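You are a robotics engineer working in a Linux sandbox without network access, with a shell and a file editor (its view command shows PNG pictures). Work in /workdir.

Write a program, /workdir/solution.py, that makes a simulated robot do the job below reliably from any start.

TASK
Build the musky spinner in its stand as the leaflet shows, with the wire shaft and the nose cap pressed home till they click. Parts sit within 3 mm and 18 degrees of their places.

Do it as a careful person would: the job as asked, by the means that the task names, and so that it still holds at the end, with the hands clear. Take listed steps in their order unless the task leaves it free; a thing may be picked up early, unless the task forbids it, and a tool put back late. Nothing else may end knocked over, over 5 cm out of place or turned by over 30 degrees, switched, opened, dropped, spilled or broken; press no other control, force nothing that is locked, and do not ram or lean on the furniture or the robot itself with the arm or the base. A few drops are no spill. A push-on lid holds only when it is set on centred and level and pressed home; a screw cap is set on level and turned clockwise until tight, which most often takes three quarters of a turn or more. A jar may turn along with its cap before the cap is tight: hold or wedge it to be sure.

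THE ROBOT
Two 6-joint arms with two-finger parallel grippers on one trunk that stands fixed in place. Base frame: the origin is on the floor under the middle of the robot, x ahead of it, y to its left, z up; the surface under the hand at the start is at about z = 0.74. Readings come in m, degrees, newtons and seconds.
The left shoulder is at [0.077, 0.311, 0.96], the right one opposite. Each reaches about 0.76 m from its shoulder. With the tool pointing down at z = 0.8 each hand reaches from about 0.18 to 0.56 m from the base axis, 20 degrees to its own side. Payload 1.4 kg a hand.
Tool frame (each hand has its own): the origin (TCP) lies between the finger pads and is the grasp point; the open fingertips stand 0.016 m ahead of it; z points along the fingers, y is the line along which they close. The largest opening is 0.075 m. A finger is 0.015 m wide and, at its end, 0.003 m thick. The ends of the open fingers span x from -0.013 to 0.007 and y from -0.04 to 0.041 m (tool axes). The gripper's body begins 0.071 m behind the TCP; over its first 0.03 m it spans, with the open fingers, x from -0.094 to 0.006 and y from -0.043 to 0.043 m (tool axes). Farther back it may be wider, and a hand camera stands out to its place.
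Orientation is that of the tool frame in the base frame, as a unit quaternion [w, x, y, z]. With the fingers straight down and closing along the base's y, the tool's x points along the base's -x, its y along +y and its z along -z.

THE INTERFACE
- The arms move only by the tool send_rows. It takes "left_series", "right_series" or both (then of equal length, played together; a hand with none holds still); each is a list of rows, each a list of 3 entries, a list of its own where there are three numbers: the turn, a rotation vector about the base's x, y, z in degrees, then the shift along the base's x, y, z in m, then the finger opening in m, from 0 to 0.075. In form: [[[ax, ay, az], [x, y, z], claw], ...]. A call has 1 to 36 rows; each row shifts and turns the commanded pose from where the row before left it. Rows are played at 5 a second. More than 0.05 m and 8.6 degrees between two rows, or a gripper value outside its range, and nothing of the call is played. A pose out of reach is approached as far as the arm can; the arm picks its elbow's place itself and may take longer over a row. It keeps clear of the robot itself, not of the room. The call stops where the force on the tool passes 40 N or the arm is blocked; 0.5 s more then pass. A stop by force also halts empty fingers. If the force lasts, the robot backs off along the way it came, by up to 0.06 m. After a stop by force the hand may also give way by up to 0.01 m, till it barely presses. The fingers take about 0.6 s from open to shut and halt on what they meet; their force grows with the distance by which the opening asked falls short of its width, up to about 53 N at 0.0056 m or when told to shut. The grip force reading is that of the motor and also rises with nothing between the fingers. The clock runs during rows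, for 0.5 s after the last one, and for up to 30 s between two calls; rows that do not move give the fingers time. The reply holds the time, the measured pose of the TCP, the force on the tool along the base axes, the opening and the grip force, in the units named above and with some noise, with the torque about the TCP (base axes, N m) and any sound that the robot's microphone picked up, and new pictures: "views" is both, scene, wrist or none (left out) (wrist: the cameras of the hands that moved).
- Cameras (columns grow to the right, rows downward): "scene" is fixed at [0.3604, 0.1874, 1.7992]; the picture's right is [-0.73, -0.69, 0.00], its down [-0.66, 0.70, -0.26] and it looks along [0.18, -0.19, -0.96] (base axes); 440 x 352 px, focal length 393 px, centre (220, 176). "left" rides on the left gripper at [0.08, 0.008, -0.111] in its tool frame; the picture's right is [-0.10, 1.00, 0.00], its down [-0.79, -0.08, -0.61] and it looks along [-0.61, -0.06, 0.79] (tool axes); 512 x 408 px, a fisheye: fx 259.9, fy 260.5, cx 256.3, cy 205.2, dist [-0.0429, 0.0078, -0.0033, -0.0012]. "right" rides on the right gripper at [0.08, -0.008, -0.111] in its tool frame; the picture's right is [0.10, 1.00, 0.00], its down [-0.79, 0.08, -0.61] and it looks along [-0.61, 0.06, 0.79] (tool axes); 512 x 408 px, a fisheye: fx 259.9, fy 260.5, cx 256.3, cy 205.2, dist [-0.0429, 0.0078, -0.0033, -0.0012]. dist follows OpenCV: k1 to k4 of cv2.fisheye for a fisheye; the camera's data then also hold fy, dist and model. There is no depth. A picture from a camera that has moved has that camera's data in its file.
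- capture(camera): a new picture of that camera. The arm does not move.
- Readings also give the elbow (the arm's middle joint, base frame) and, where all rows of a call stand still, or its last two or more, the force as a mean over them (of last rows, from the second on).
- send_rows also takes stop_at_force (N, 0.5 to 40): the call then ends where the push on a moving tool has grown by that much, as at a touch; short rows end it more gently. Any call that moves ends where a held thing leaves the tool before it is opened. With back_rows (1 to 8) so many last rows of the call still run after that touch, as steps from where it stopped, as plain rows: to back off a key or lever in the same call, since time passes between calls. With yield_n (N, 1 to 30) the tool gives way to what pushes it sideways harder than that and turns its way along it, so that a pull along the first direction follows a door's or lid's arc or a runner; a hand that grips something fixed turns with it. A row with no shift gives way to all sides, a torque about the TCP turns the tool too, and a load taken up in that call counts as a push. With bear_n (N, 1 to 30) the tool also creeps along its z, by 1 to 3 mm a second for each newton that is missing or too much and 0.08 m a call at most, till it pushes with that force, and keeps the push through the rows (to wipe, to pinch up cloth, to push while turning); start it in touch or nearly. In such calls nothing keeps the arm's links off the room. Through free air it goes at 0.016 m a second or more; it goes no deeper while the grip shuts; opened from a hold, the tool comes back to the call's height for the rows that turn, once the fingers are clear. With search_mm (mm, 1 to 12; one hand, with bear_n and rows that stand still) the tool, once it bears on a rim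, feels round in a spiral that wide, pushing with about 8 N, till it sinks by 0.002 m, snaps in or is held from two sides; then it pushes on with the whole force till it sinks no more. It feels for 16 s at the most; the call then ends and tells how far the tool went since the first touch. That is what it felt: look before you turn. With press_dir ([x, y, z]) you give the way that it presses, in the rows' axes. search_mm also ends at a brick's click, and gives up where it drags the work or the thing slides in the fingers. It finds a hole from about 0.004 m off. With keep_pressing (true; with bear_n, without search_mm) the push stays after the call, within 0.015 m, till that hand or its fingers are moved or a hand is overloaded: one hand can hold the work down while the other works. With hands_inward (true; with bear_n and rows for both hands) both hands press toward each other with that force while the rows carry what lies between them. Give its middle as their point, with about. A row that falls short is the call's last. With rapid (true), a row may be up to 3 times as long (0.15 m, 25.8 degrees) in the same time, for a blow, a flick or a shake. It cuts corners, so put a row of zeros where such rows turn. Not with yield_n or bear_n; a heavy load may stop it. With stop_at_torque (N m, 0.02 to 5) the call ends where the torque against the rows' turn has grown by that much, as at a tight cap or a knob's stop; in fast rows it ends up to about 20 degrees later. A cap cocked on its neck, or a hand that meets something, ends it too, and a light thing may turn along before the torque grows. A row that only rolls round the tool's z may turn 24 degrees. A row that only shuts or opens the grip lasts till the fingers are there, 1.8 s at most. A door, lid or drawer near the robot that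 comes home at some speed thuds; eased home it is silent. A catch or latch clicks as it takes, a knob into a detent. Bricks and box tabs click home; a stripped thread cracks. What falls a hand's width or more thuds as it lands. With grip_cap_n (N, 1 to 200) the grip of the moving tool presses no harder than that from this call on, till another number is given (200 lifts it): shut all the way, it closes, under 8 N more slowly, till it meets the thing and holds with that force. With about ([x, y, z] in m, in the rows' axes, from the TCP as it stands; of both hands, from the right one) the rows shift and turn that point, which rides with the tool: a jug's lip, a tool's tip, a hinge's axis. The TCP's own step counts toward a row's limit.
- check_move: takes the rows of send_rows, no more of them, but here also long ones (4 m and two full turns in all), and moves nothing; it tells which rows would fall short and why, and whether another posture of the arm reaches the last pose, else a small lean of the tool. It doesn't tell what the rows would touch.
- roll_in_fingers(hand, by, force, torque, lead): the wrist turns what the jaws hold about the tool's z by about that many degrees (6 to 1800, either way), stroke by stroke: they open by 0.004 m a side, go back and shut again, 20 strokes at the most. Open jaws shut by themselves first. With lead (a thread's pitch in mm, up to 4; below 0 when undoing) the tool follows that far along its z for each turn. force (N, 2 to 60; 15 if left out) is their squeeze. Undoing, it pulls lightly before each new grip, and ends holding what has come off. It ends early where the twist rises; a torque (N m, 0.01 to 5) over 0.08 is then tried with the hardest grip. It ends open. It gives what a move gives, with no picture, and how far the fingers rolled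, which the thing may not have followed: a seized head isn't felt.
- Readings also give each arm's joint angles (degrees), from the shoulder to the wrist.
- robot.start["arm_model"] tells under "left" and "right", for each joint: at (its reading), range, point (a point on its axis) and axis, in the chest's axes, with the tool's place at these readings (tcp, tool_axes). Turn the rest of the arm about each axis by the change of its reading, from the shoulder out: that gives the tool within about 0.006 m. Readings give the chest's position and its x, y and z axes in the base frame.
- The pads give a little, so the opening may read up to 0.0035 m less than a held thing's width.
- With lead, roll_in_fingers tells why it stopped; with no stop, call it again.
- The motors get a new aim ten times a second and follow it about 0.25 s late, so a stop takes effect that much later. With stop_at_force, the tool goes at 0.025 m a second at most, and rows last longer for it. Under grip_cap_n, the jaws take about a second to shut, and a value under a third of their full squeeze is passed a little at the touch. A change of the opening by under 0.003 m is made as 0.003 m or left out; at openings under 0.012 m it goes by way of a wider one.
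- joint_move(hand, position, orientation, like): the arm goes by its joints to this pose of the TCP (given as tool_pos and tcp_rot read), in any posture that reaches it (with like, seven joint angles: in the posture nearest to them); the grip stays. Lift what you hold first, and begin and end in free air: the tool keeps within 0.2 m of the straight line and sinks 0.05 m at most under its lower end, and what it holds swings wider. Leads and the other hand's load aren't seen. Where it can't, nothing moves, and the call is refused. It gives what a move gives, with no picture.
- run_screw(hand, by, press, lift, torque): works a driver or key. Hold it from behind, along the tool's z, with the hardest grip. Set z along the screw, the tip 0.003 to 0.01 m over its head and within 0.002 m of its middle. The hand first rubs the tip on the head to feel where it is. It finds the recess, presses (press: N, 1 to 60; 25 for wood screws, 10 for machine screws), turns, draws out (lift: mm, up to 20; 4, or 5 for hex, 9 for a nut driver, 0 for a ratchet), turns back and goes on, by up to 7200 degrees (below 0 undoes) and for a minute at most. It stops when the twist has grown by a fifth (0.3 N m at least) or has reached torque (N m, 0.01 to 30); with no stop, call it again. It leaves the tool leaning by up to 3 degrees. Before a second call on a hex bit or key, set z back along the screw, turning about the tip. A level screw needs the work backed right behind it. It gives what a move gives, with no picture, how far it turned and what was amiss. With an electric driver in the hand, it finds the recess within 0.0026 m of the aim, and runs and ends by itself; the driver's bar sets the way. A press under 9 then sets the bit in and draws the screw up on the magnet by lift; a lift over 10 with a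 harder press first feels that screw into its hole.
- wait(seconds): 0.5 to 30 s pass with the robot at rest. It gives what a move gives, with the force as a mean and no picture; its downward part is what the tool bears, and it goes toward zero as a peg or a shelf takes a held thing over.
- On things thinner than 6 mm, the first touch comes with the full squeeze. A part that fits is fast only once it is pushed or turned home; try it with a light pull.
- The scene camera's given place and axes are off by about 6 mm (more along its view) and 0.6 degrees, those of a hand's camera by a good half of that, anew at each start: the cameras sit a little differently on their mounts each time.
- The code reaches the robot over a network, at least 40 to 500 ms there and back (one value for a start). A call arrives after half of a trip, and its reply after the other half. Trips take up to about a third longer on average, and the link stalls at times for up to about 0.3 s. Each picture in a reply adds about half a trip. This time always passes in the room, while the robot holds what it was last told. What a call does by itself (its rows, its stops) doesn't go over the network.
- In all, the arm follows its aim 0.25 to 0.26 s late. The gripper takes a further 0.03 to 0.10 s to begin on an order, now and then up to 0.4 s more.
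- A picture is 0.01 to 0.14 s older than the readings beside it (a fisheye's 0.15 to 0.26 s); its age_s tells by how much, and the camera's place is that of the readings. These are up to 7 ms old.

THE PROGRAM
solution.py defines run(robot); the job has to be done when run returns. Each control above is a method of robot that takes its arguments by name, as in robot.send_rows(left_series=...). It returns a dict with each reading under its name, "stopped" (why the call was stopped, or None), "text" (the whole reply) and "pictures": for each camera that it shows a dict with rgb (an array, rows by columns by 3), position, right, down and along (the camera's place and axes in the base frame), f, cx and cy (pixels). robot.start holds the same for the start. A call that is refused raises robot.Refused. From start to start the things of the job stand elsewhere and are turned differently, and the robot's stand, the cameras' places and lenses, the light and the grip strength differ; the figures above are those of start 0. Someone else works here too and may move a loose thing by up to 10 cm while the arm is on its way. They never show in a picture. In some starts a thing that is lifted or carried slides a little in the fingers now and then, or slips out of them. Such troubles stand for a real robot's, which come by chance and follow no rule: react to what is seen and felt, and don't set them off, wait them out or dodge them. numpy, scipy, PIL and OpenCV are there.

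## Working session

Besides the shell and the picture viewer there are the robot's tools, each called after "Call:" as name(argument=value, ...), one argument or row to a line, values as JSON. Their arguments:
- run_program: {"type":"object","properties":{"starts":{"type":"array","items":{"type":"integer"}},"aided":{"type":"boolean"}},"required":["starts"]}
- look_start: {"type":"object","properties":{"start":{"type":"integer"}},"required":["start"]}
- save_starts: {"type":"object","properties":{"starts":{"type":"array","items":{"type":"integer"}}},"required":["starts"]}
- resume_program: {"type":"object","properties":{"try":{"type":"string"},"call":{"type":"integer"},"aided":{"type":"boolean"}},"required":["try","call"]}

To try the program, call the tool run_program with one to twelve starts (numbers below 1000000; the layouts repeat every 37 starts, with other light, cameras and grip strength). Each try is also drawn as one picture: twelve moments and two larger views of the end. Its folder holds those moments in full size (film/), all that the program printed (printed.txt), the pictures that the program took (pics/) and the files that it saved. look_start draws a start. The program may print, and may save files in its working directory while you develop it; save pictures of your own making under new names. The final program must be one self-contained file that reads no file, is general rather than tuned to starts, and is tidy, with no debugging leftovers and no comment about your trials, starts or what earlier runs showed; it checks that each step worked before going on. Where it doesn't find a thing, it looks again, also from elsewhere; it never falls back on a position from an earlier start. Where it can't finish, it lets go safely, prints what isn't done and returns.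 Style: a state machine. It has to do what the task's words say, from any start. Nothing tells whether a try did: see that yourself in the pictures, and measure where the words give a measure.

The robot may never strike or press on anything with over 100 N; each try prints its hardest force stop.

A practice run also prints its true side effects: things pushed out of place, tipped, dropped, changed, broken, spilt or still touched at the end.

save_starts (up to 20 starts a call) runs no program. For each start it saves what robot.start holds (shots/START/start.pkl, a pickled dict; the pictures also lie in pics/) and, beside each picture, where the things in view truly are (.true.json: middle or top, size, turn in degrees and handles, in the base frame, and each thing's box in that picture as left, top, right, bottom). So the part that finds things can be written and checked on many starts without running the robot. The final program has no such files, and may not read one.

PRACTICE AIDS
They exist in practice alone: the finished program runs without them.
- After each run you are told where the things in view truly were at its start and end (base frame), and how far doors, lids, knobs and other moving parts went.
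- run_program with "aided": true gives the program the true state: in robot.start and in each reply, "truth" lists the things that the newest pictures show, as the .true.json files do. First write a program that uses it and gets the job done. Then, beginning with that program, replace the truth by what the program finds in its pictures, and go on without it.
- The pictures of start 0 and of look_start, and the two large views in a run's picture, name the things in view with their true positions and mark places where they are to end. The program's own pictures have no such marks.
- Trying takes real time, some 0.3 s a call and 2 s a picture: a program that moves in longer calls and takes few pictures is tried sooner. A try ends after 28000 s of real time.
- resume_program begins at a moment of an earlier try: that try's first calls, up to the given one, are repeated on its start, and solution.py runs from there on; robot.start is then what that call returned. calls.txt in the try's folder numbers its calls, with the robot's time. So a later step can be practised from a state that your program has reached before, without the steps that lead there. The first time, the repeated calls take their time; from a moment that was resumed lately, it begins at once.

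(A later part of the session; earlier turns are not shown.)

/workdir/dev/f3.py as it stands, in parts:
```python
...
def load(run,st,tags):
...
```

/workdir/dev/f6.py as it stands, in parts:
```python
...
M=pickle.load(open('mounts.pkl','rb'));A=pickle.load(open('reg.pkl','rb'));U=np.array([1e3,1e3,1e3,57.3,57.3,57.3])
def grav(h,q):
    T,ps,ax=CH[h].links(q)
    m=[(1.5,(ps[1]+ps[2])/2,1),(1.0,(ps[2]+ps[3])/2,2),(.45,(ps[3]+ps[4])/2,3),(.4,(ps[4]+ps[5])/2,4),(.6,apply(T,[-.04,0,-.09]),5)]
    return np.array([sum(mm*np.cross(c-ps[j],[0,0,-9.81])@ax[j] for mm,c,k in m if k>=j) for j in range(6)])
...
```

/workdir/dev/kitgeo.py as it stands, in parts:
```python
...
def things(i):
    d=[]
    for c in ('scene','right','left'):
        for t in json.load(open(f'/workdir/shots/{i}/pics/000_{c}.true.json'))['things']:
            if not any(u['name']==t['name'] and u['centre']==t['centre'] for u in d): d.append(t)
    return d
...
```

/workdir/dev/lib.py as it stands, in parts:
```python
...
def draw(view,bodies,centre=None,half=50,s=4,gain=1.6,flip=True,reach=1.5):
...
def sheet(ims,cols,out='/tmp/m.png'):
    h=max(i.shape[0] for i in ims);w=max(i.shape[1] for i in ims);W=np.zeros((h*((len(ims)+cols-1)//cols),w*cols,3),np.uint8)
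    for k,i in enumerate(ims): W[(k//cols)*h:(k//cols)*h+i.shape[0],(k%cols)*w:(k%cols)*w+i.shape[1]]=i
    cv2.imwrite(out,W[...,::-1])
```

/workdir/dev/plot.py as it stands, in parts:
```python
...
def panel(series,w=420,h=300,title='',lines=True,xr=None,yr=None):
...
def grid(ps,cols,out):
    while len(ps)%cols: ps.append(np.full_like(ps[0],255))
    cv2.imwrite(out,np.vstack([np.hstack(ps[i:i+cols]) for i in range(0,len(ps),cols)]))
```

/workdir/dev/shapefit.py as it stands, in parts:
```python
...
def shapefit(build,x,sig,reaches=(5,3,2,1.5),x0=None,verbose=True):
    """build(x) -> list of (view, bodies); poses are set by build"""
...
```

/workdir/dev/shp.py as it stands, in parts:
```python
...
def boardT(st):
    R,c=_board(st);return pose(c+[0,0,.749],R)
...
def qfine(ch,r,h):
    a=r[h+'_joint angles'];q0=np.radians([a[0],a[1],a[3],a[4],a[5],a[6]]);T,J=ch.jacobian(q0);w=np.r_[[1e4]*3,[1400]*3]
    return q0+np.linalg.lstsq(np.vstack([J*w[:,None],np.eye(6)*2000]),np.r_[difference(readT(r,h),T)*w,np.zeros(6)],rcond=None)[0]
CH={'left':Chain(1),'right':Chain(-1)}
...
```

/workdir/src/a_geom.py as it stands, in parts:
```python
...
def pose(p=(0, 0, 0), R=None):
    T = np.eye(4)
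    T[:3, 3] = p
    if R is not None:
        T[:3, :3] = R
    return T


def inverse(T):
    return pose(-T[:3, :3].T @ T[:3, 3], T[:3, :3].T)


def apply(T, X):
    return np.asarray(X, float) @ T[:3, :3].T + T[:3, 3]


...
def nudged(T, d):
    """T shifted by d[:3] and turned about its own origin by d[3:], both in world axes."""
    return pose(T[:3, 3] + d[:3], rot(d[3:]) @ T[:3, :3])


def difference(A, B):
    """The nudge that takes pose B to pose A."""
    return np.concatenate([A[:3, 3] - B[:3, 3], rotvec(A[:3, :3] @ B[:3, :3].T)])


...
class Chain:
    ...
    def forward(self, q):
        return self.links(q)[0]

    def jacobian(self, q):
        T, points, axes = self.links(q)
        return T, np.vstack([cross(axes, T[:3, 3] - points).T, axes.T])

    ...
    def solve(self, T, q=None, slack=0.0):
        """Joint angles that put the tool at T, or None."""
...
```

```bash
cd /workdir/dev; cat > f7.py <<'E'
exec(open('f6.py').read().split('for st in')[0])
import copy
names=['off','play','grav','tool','base','links','gain','lash']
SIG=np.array([[.05]*6,[.003]*6,[1e-6,.003,.003,.01,.01,.03],[.002]*3+[.003]*3,[.01]*3+[.015]*3,[.005]*6,[.02]*6,[1e-6]+[.004]*5])
tot={}
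for st in (0,5,7):
  for h in ('left','right'):
    S=[s for s in A if s['st']==st and s['h']==h and s['m'][0]>.5 and s['m'][2]>60];B=boardT(st)
    for s in S:
        s['tau']=grav(h,s['q']);R=np.kron(np.eye(2),B[:3,:3]);s['C']=R@np.linalg.inv(s['info'])@R.T;s['W']=np.linalg.cholesky(np.linalg.inv(s['C']*4+np.diag([.0003]*3+[.001]*3)**2)).T
    qm=np.mean([s['q'] for s in S],0);O=pose([.06,.3*CH[h].side,.96])
    def pred(s,x):
        x=x.reshape(-1,6);c=copy.deepcopy(CH[h]);l=x[5]
        for j,d in ((2,[0,0,l[0]]),(3,[l[1],0,0]),(4,[l[2],0,0]),(1,[l[3],l[4],0]),(5,[0,0,l[5]])): c.points[j:]+=d;c.tool[:3,3]+=d
        return O@nudged(np.eye(4),x[4])@inverse(O)@c.forward(s['q']+x[0]+x[1]*s['s']+x[2]*s['tau']+x[6]*(s['q']-qm)+x[7]*np.tanh(s['tau']/[1,.3,.3,.05,.05,.01]))@nudged(np.eye(4),x[3])@M[st,h]
    J=np.vstack([np.array([s['W']@difference(pred(s,np.eye(48)[i]*1e-4),pred(s,np.zeros(48)))/1e-4 for i in range(48)]).T for s in S])
    print(st,h)
    for on in ('off play grav base','off play grav links','off play grav gain','off play grav base links','off play grav base gain','off play grav base tool','off play grav base lash','off play base',' '.join(names)):
        sig=np.array([SIG[i]*(1 if n in on.split() else 1e-6) for i,n in enumerate(names)]).ravel();x=np.zeros(48)
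        for it in range(6):
            r=np.concatenate([s['W']@difference(pred(s,x),B@s['rel']) for s in S]);w=1/np.sqrt(1+r**2/4) if it>1 else np.ones(len(r));K=J*sig;H=K.T@(K*w[:,None])+np.eye(48);x=x-sig*np.linalg.solve(H,K.T@(w*r)+x/sig)
        cost=(8*(np.sqrt(1+r**2/4)-1)).sum()+((x/sig)**2).sum();ev=cost+np.linalg.slogdet(H)[1];tot[on]=tot.get(on,0)+np.array([cost,ev])
        if on in('off play grav base',): print('  ',on,'%.0f'%cost,'off',np.degrees(x[:6]),'base',x[24:30]*U,'play',np.degrees(x[6:12]),'grav',np.degrees(x[12:18]))
        if on=='off play grav base links': print('   links %.0f'%cost,x[30:36]*1000,x[24:30]*U)
        if on=='off play grav base gain': print('   gain %.0f'%cost,x[36:42],x[24:30]*U)
for k,v in tot.items(): print(k,v)
E
python f7.py
```

```text
0 left
   off play grav base 33 off [0.25 0.57 0.14 1.29 1.19 1.68] base [ 8.05 -0.34 -0.28 -0.08 -0.96 -0.02] play [-0.11 -0.03  0.01 -0.01 -0.02 -0.02] grav [ 0.    0.04  0.06  0.43  0.82 -0.05]
   links 30 [ 0.23 -0.5  -1.48  1.34 -0.27  1.06] [ 7.72 -0.02 -2.85 -0.11 -1.01 -0.02]
   gain 29 [ 0.    0.    0.    0.   -0.01  0.  ] [ 8.39 -0.58 -0.34 -0.07 -0.95 -0.02]
0 right
   off play grav base 31 off [ 0.81 -0.02 -0.46 -0.15  2.23  1.25] base [ 0.47 -0.36 -1.48  0.22 -0.31  0.07] play [-0.11 -0.01 -0.01 -0.02 -0.04 -0.03] grav [ 0.    0.04  0.07  0.25 -0.48  0.06]
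   links 29 [-0.8   0.09 -0.76  0.1  -2.33  1.55] [-0.54  0.93 -1.69  0.19 -0.37  0.08]
   gain 29 [ 0.    0.   -0.   -0.    0.01 -0.  ] [ 1.4   0.1  -2.22  0.25 -0.31  0.07]
5 left
   off play grav base 59 off [-0.59  0.09 -0.18 -0.87 -1.73 -3.9 ] base [-1.21 -1.65 -1.01  0.18 -0.85  0.05] play [-0.1   0.   -0.01 -0.02 -0.   -0.02] grav [ 0.    0.04  0.09  0.27  0.24 -0.01]
   links 56 [ 1.54  0.87 -0.4   1.38  0.39 -1.1 ] [-1.99 -1.8  -3.12  0.19 -0.88  0.05]
   gain 56 [ 0.   -0.01  0.    0.    0.    0.  ] [-1.1  -1.72 -2.02  0.18 -0.85  0.05]
5 right
   off play grav base 53 off [-0.33  0.75  0.69  2.29 -0.84  4.16] base [12.   -3.87 -0.47  0.15 -1.13 -0.03] play [-0.13 -0.02  0.01  0.01 -0.05 -0.02] grav [ 0.    0.04 -0.    0.3   0.09  0.12]
   links 46 [-0.39 -0.09 -2.19  0.9   2.58  1.78] [12.21 -5.87 -2.89  0.25 -1.18 -0.04]
   gain 51 [ 0.   -0.   -0.   -0.01  0.   -0.  ] [12.82 -3.48 -2.02  0.19 -1.13 -0.03]
7 left
   off play grav base 57 off [ 0.07 -0.58  0.11 -3.84 -0.13  1.39] base [-14.65  -0.06   0.82   0.45  -0.31  -0.  ] play [-0.1  -0.01 -0.02 -0.01 -0.01 -0.05] grav [ 0.    0.06  0.04  0.14  0.34 -0.01]
   links 53 [-0.96 -0.87  0.61  0.11  0.95 -0.1 ] [-14.97  -0.59   1.68   0.45  -0.35  -0.01]
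   gain 53 [-0. -0. -0. -0. -0. -0.] [-15.25   0.31   0.47   0.41  -0.37  -0.01]
7 right
   off play grav base 83 off [-0.25  0.35  0.18 -0.76 -1.35 -0.91] base [-1.67 -1.09 -0.51 -0.26 -0.96 -0.02] play [-0.08 -0.02 -0.03  0.01 -0.04 -0.06] grav [ 0.    0.04  0.02  0.08 -0.72  0.05]
   links 78 [-0.16  0.12  1.24  1.05  1.2   0.03] [-2.21 -2.31  0.78 -0.15 -1.07 -0.03]
   gain 74 [ 0.   -0.   -0.   -0.    0.01  0.  ] [-0.64 -0.5  -1.97 -0.19 -1.04 -0.02]
off play grav base [ 315.82 1014.28]
off play grav links [1148.45 1810.04]
off play grav gain [1016.24 1701.08]
off play grav base links [ 290.64 1084.93]
off play grav base gain [ 292.62 1116.35]
off play grav base tool [229.29 992.8 ]
off play grav base lash [ 306.45 1026.47]
off play base [ 445.08 1073.  ]
off play grav tool base links gain lash [ 199.85 1171.02]
```

```bash
cd /workdir/dev; cat > f8.py <<'E'
from shp import *
import plot
exec(open('f6.py').read().split('for st in')[0])
rows=[]
for run in ('004_start0','005_start1','006_start1','007_start1','008_start0','008_start5','008_start7'):
    try: L=pickle.load(open(f'/workdir/runs/{run}/log.pkl','rb'))
    except Exception as e: print(run,e);continue
    last={};n=0
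    for e in L:
        if 'cmd' not in e: continue
        h=e['hand'];r=e['r'];q=qfine(CH[h],r,h);qc=CH[h].solve(pose(*e['cmd']),q,.2)
        if qc is None: continue
        J=CH[h].jacobian(q)[1];tau=J.T@np.r_[r[h+'_wrist_force'],r[h+'_torque']]
        if h in last: rows.append((run,h,qc-q,tau,qc-last[h][0],q-last[h][1],grav(h,q)));n+=1
        last[h]=(qc,q)
    print(run,n)
ps=[]
for j in range(6):
    ps.append(plot.panel([([np.degrees(r[2][j]) for r in rows if r[0][:3] in k],[r[3][j] for r in rows if r[0][:3] in k]) for k in ('004 005','006 007','008')],title=f'J{j} tau vs lag',lines=False,w=500))
for j in range(6):
    ps.append(plot.panel([([np.arcsinh(np.degrees(r[5][j])*5) for r in rows if r[0][:3] in k],[np.degrees(r[2][j]) for r in rows if r[0][:3] in k]) for k in ('004 005','006 007','008')],title=f'J{j} lag vs asinh(5*moved)',lines=False,w=500))
plot.grid(ps,3,'/tmp/m.png')
E
python f8.py; cat x4.py
```

```text
004_start0 187
005_start1 [Errno 2] No such file or directory: '/workdir/runs/005_start1/log.pkl'

@guarded
def run(robot, A):
    h = 'right'
    A.move(h, [0.40, 0.03, 1.02], tool_R(44, 40), rel='cmd', hold=3, tag='a')
    def rows(rs, tag):
        for a, d in rs:
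            A.cmd[h] = [A.cmd[h][0] + np.array(d), rv(np.radians(a)) @ A.cmd[h][1]]
        r = robot.send_rows(right_series=[[list(map(float, a)), list(map(float, d)), 0.075] for a, d in rs]); A.keep(tag, r, cmd=tuple(A.cmd[h]))
    Z = (0, 0, 0)
    for k in range(16): rows([(Z, (0, 0, .02)), (Z, Z), (Z, (0, 0, -.02))], 'updown')
    for k in range(8): rows([(Z, (0, 0, -.02)), (Z, Z), (Z, (0, 0, .02))], 'downup')
    for k in range(8): rows([(Z, (0, 0, .02))] + [(Z, Z)] * 2 + [(Z, (0, 0, -.004))] * 5 + [(Z, Z)] * 3, 'updown_slow')
    for k in range(3): rows([(Z, (0, .0004, 0))] * 30, 'y.4')
    rows([(Z, (0, -.036, 0))], 'back')
    for k in range(6): rows([(Z, (0, .00004, 0))] * 36, 'y.04')
    rows([(Z, (0, -.00864, 0))], 'back')
    for k in range(4): rows([((0, 0, .04), Z)] * 36, 'r.04')
    rows([((0, 0, -5.76), Z)], 'back')
    for k in range(24): rows([(Z, (0, 0, -.0005))], 'z-.5')
    for k in range(24): rows([(Z, (.00035, .00035, 0))], 'rad.5')
    for k in range(24): rows([(Z, (-.00035, .00035, 0))], 'tan.5')Traceback (most recent call last):
  File "/workdir/dev/f8.py", line 11, in <module>
    h=e['hand'];r=e['r'];q=qfine(CH[h],r,h);qc=CH[h].solve(pose(*e['cmd']),q,.2)
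      ~^^^^^^^^
KeyError: 'hand'
```

View /tmp/m.png

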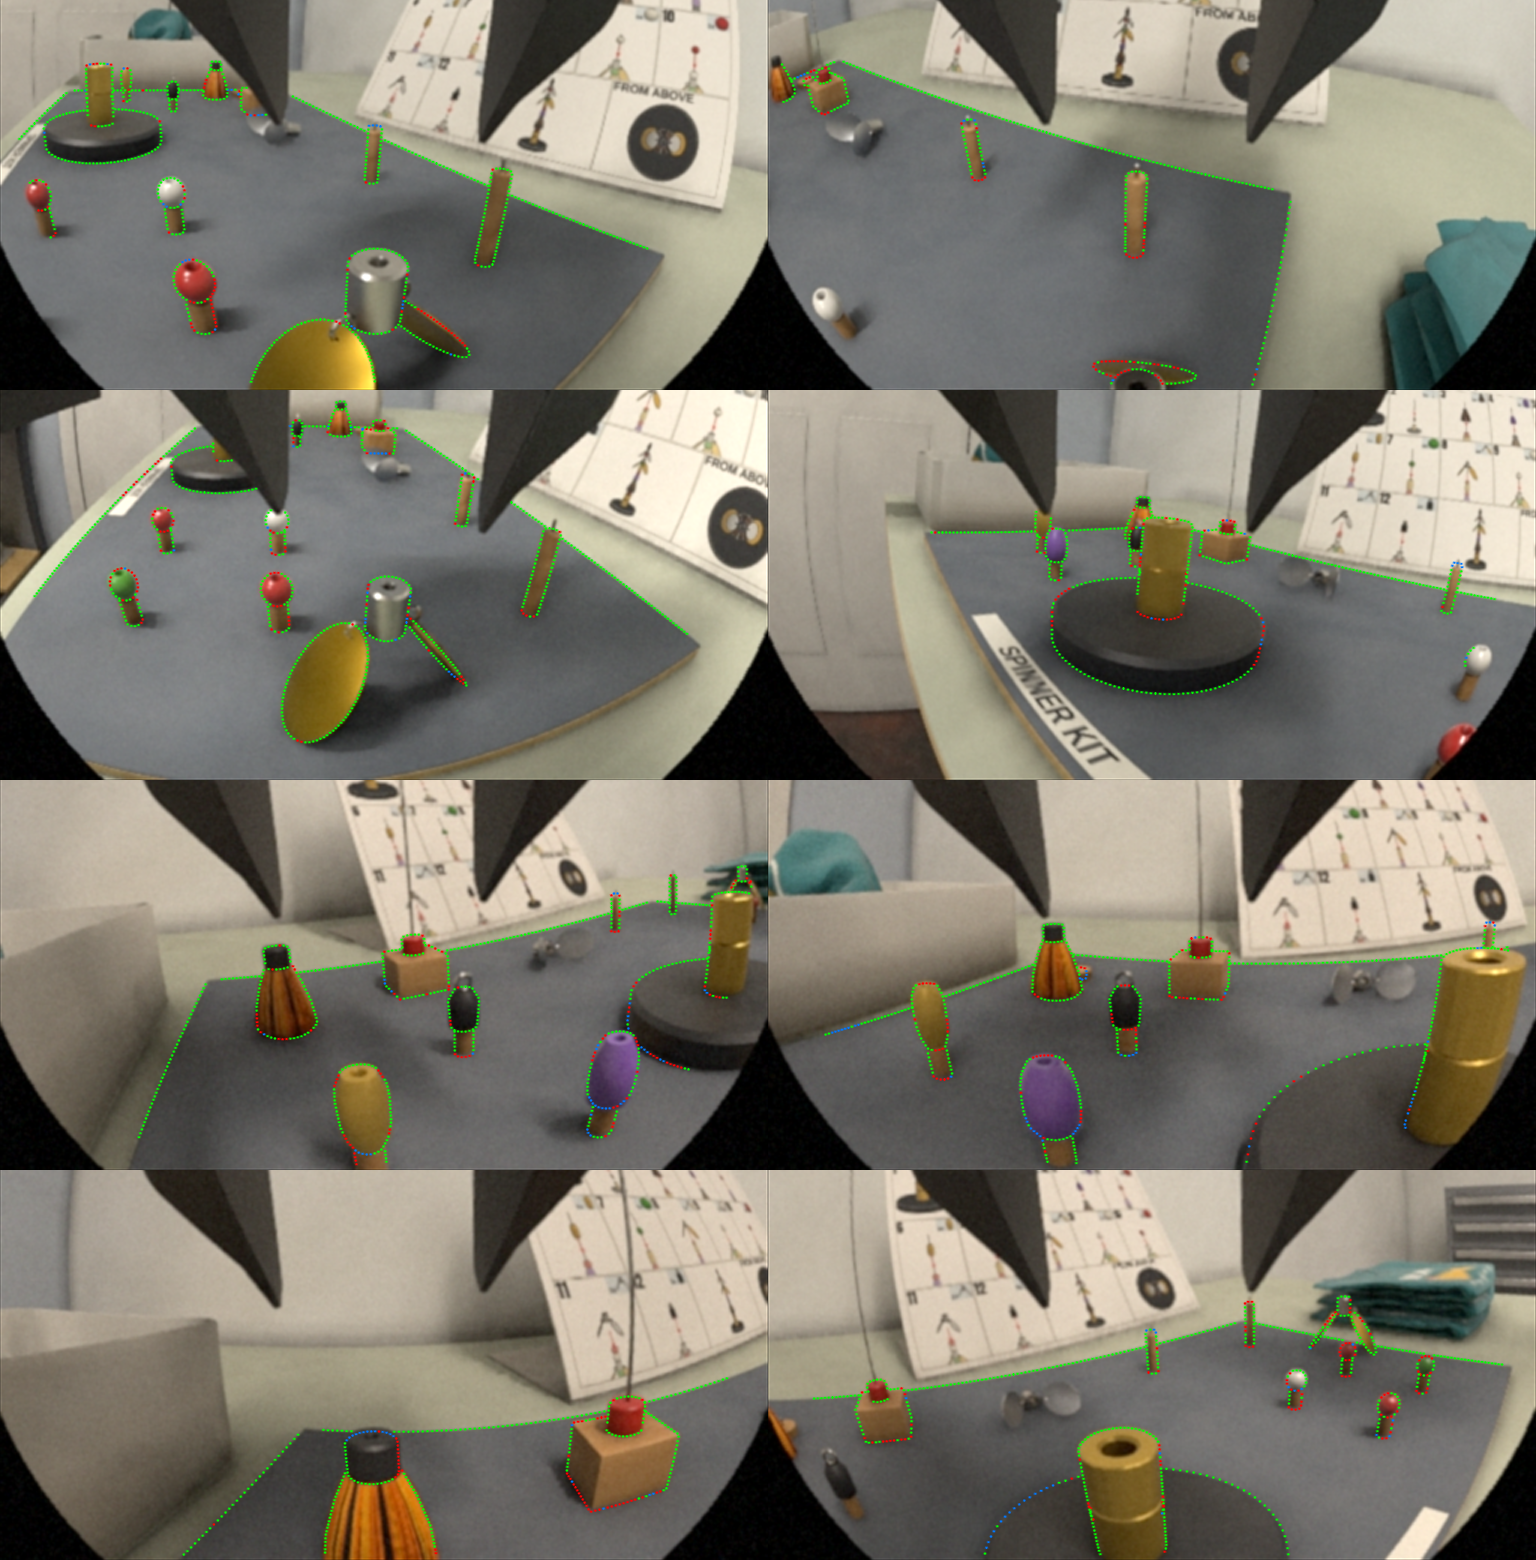

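```bash
cd /workdir/dev; sed -i "s/h=e\['hand'\];r=e/h=e.get('hand','right');r=e/; s/'004_start0','005_start1','006_start1',//; s/('004 005','006 007','008')/('007','008')/g" f8.py; python f8.py
```

```text
007_start1 120
008_start0 64
008_start5 64
008_start7 64
```

View /tmp/m.png

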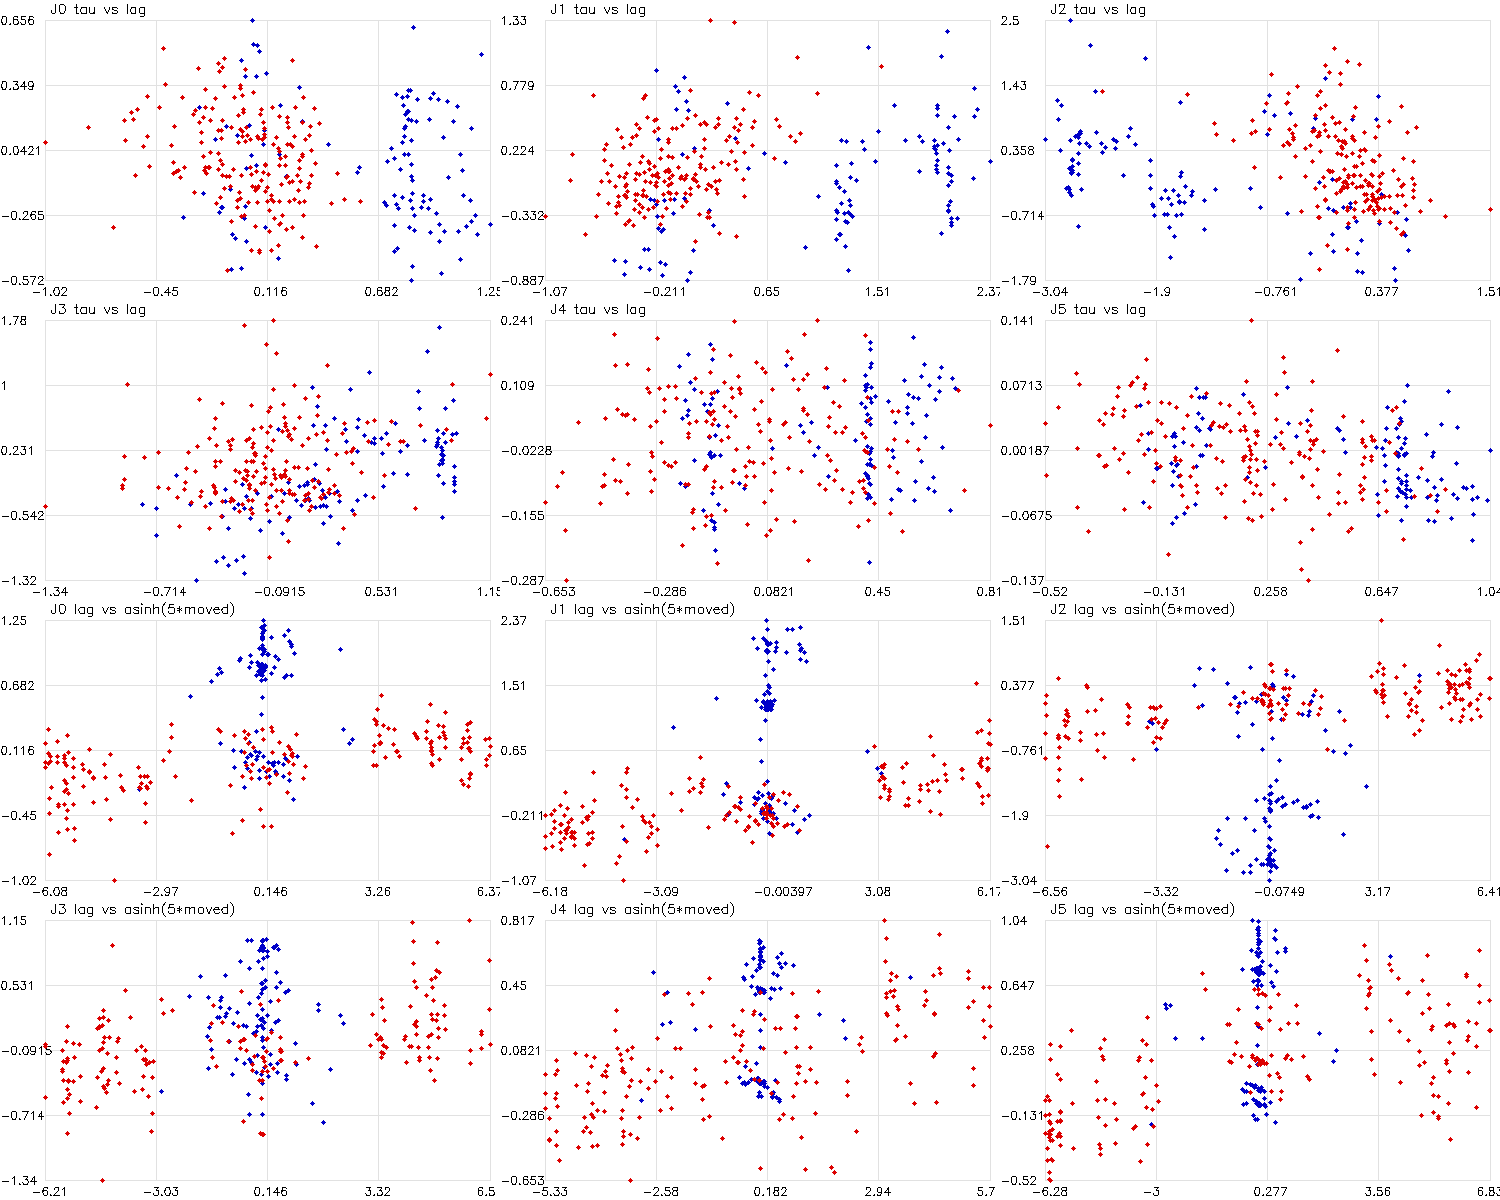

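```bash
cd /workdir
cd dev; python - <<'E'
from shp import *
import collections
T=collections.defaultdict(list)
for i in range(37):
    try: B=boardT(i)
    except Exception as e: print(i,'no board');continue
    for t in kitgeo.things(i):
        c=apply(inverse(B),t['centre'])*1000
        T[t['name']].append((i,*c,*(np.array(t.get('size',[0,0,0]))*1000),t.get('yaw',0),t.get('tilt',0),t.get('foot_top_z',[0,t.get('top_z',0)])[1]*1000-749))
for k,v in T.items():
    v=np.array(v);print(k,len(v),'min',v.min(0)[1:].round(),'max',v.max(0)[1:].round())
for k in ('large twin spoon','small twin spoon','silicone skirt','wire stand'):
    print(k,' | '.join('%d:%d,%d,%d t%d'%(r[0],r[1],r[2],r[3],r[8]) for r in T[k]))
E
```

```text
wire stand 37 min [-105.  -53.   31.  110.  110.   62. -180.    0.   62.] max [111.  36.  31. 110. 110.  62. 162.   0.  62.]
silicone skirt 37 min [-157.  126.   24.   32.   32.   48. -164.    0.   48.] max [166. 278.  24.  32.  32.  48. 176.   0.  48.]
bullet weight 37 min [-91. 130.  25.  16.  16.  22. -93.   0.  36.] max [-90. 131.  25.  16.  16.  22. -87.   0.  36.]
glass bead 147 min [-100. -201.   20.   14.   14.   12.  -93.    0.   26.] max [ -30. -130.   20.   14.   14.   12.  -68.    0.   26.]
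brass body 37 min [-70. 200.  27.  14.  14.  26. -93.   0.  40.] max [-69. 201.  27.  14.  14.  26. -87.   0.  40.]
large twin spoon 37 min [-164. -286.    8.   68.   30.   52. -178.    0.   36.] max [168.  45.  26.  68.  30.  52. 172. 120.  53.]
small twin spoon 37 min [ -67. -169.    4.   54.   23.   42. -176.   85.   26.] max [194. 193.  12.  54.  23.  42. 160. 119.  41.]
wire shaft 37 min [ 90. 125. 116.  16.  16. 219. -93.   0. 225.] max [ 91. 126. 116.  16.  16. 219. -87.   0. 225.]
nose cap 37 min [-10. 139.  27.  14.  14.  26. -93.   0.  40.] max [ -9. 141.  27.  14.  14.  26. -87.   0.  40.]
teal t-shirt 18 min [-42. 420.  30.   0.   0.   0.   0.   0. 123.] max [  4. 447.  30.   0.   0.   0.   0.   0. 123.]
shallow basket 18 min [-32. 412.  31. 300. 225.  80.   0.   0.  71.] max [ 13. 438.  31. 300. 225.  80.   0.   0.  71.]
folded teal t-shirt 86 min [ -40. -450.    1.  215.  244.   21.  -91.    0.   13.] max [  19. -419.   43.  215.  244.   21.  -89.    0.   53.]
spinner kit board 26 min [ -1.  -1.  21. 560. 340.  60. -92.   0.  51.] max [  1.   1.  21. 560. 340.  60. -87.   0.  51.]
large twin spoon 0:150,-257,21 t8 | 1:109,-224,26 t0 | 2:107,-244,26 t0 | 3:26,-197,26 t0 | 4:-18,-268,26 t0 | 5:35,-188,26 t0 | 6:51,-247,26 t0 | 7:2,-247,26 t0 | 8:53,-228,26 t0 | 9:70,-169,14 t110 | 10:29,-222,26 t0 | 11:94,-232,26 t5 | 12:111,-275,10 t100 | 13:117,-216,26 t0 | 14:58,-254,26 t0 | 15:74,-257,26 t0 | 16:-149,-168,26 t0 | 17:-127,45,26 t0 | 18:123,-212,26 t0 | 19:72,-187,26 t0 | 20:126,-230,26 t0 | 21:168,-255,21 t8 | 22:-163,40,10 t100 | 23:111,-243,14 t110 | 24:47,-221,26 t0 | 25:165,-212,10 t100 | 26:22,-190,26 t0 | 27:140,-187,26 t0 | 28:49,-276,10 t100 | 29:9,-263,26 t0 | 30:48,-219,26 t0 | 31:135,-190,26 t0 | 32:79,-251,26 t0 | 33:91,-245,26 t0 | 34:-112,-217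,15 t104 | 35:145,-213,26 t0 | 36:-2,-286,8 t120
small twin spoon 0:-52,54,11 t104 | 1:-66,128,11 t104 | 2:164,-114,7 t93 | 3:70,-58,11 t104 | 4:85,192,12 t85 | 5:102,62,11 t104 | 6:41,-48,11 t104 | 7:74,13,11 t104 | 8:-35,1,11 t104 | 9:121,-39,11 t104 | 10:-21,-112,11 t104 | 11:193,28,4 t110 | 12:15,-134,11 t104 | 13:78,21,11 t104 | 14:7,-93,11 t104 | 15:61,-114,11 t104 | 16:182,13,4 t114 | 17:183,145,6 t119 | 18:27,18,11 t104 | 19:-52,-50,11 t104 | 20:18,-67,11 t104 | 21:-26,73,11 t104 | 22:22,28,11 t104 | 23:123,163,11 t104 | 24:107,-46,11 t104 | 25:82,50,11 t104 | 26:74,6,11 t104 | 27:37,-92,11 t104 | 28:-12,-169,11 t104 | 29:49,-4,11 t104 | 30:51,73,11 t104 | 31:105,168,11 t104 | 32:125,-112,11 t104 | 33:153,-95,11 t104 | 34:162,-8,7 t93 | 35:51,48,11 t104 | 36:11,-77,11 t104
silicone skirt 0:-68,277,24 t0 | 1:-42,243,24 t0 | 2:100,276,24 t0 | 3:165,205,24 t0 | 4:-40,252,24 t0 | 5:0,183,24 t0 | 6:93,267,24 t0 | 7:53,216,24 t0 | 8:49,243,24 t0 | 9:-136,171,24 t0 | 10:-135,125,24 t0 | 11:23,191,24 t0 | 12:63,259,24 t0 | 13:-118,215,24 t0 | 14:149,213,24 t0 | 15:-21,241,24 t0 | 16:-150,166,24 t0 | 17:-3,187,24 t0 | 18:-25,262,24 t0 | 19:-113,179,24 t0 | 20:-157,204,24 t0 | 21:105,253,24 t0 | 22:-62,265,24 t0 | 23:-123,197,24 t0 | 24:-45,251,24 t0 | 25:-120,232,24 t0 | 26:2,242,24 t0 | 27:127,249,24 t0 | 28:145,217,24 t0 | 29:166,230,24 t0 | 30:64,193,24 t0 | 31:-156,132,24 t0 | 32:15,208,24 t0 | 33:110,261,24 t0 | 34:37,218,24 t0 | 35:133,247,24 t0 | 36:-121,198,24 t0
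wire stand 0:-86,-42,31 t0 | 1:-5,-53,31 t0 | 2:-39,2,31 t0 | 3:-50,-20,31 t0 | 4:-40,6,31 t0 | 5:-22,4,31 t0 | 6:-70,-12,31 t0 | 7:-82,24,31 t0 | 8:67,24,31 t0 | 9:-39,-11,31 t0 | 10:-26,17,31 t0 | 11:-76,-23,31 t0 | 12:43,-42,31 t0 | 13:-52,-27,31 t0 | 14:-38,21,31 t0 | 15:67,-10,31 t0 | 16:-69,-15,31 t0 | 17:70,19,31 t0 | 18:-92,-30,31 t0 | 19:9,0,31 t0 | 20:-85,26,31 t0 | 21:8,-36,31 t0 | 22:110,21,31 t0 | 23:52,-29,31 t0 | 24:-57,-3,31 t0 | 25:-30,18,31 t0 | 26:-19,-33,31 t0 | 27:-94,-11,31 t0 | 28:-10,-23,31 t0 | 29:-63,13,31 t0 | 30:-101,3,31 t0 | 31:-82,-15,31 t0 | 32:-82,33,31 t0 | 33:-104,-3,31 t0 | 34:-61,-14,31 t0 | 35:-87,-24,31 t0 | 36:-5,35,31 t0
```

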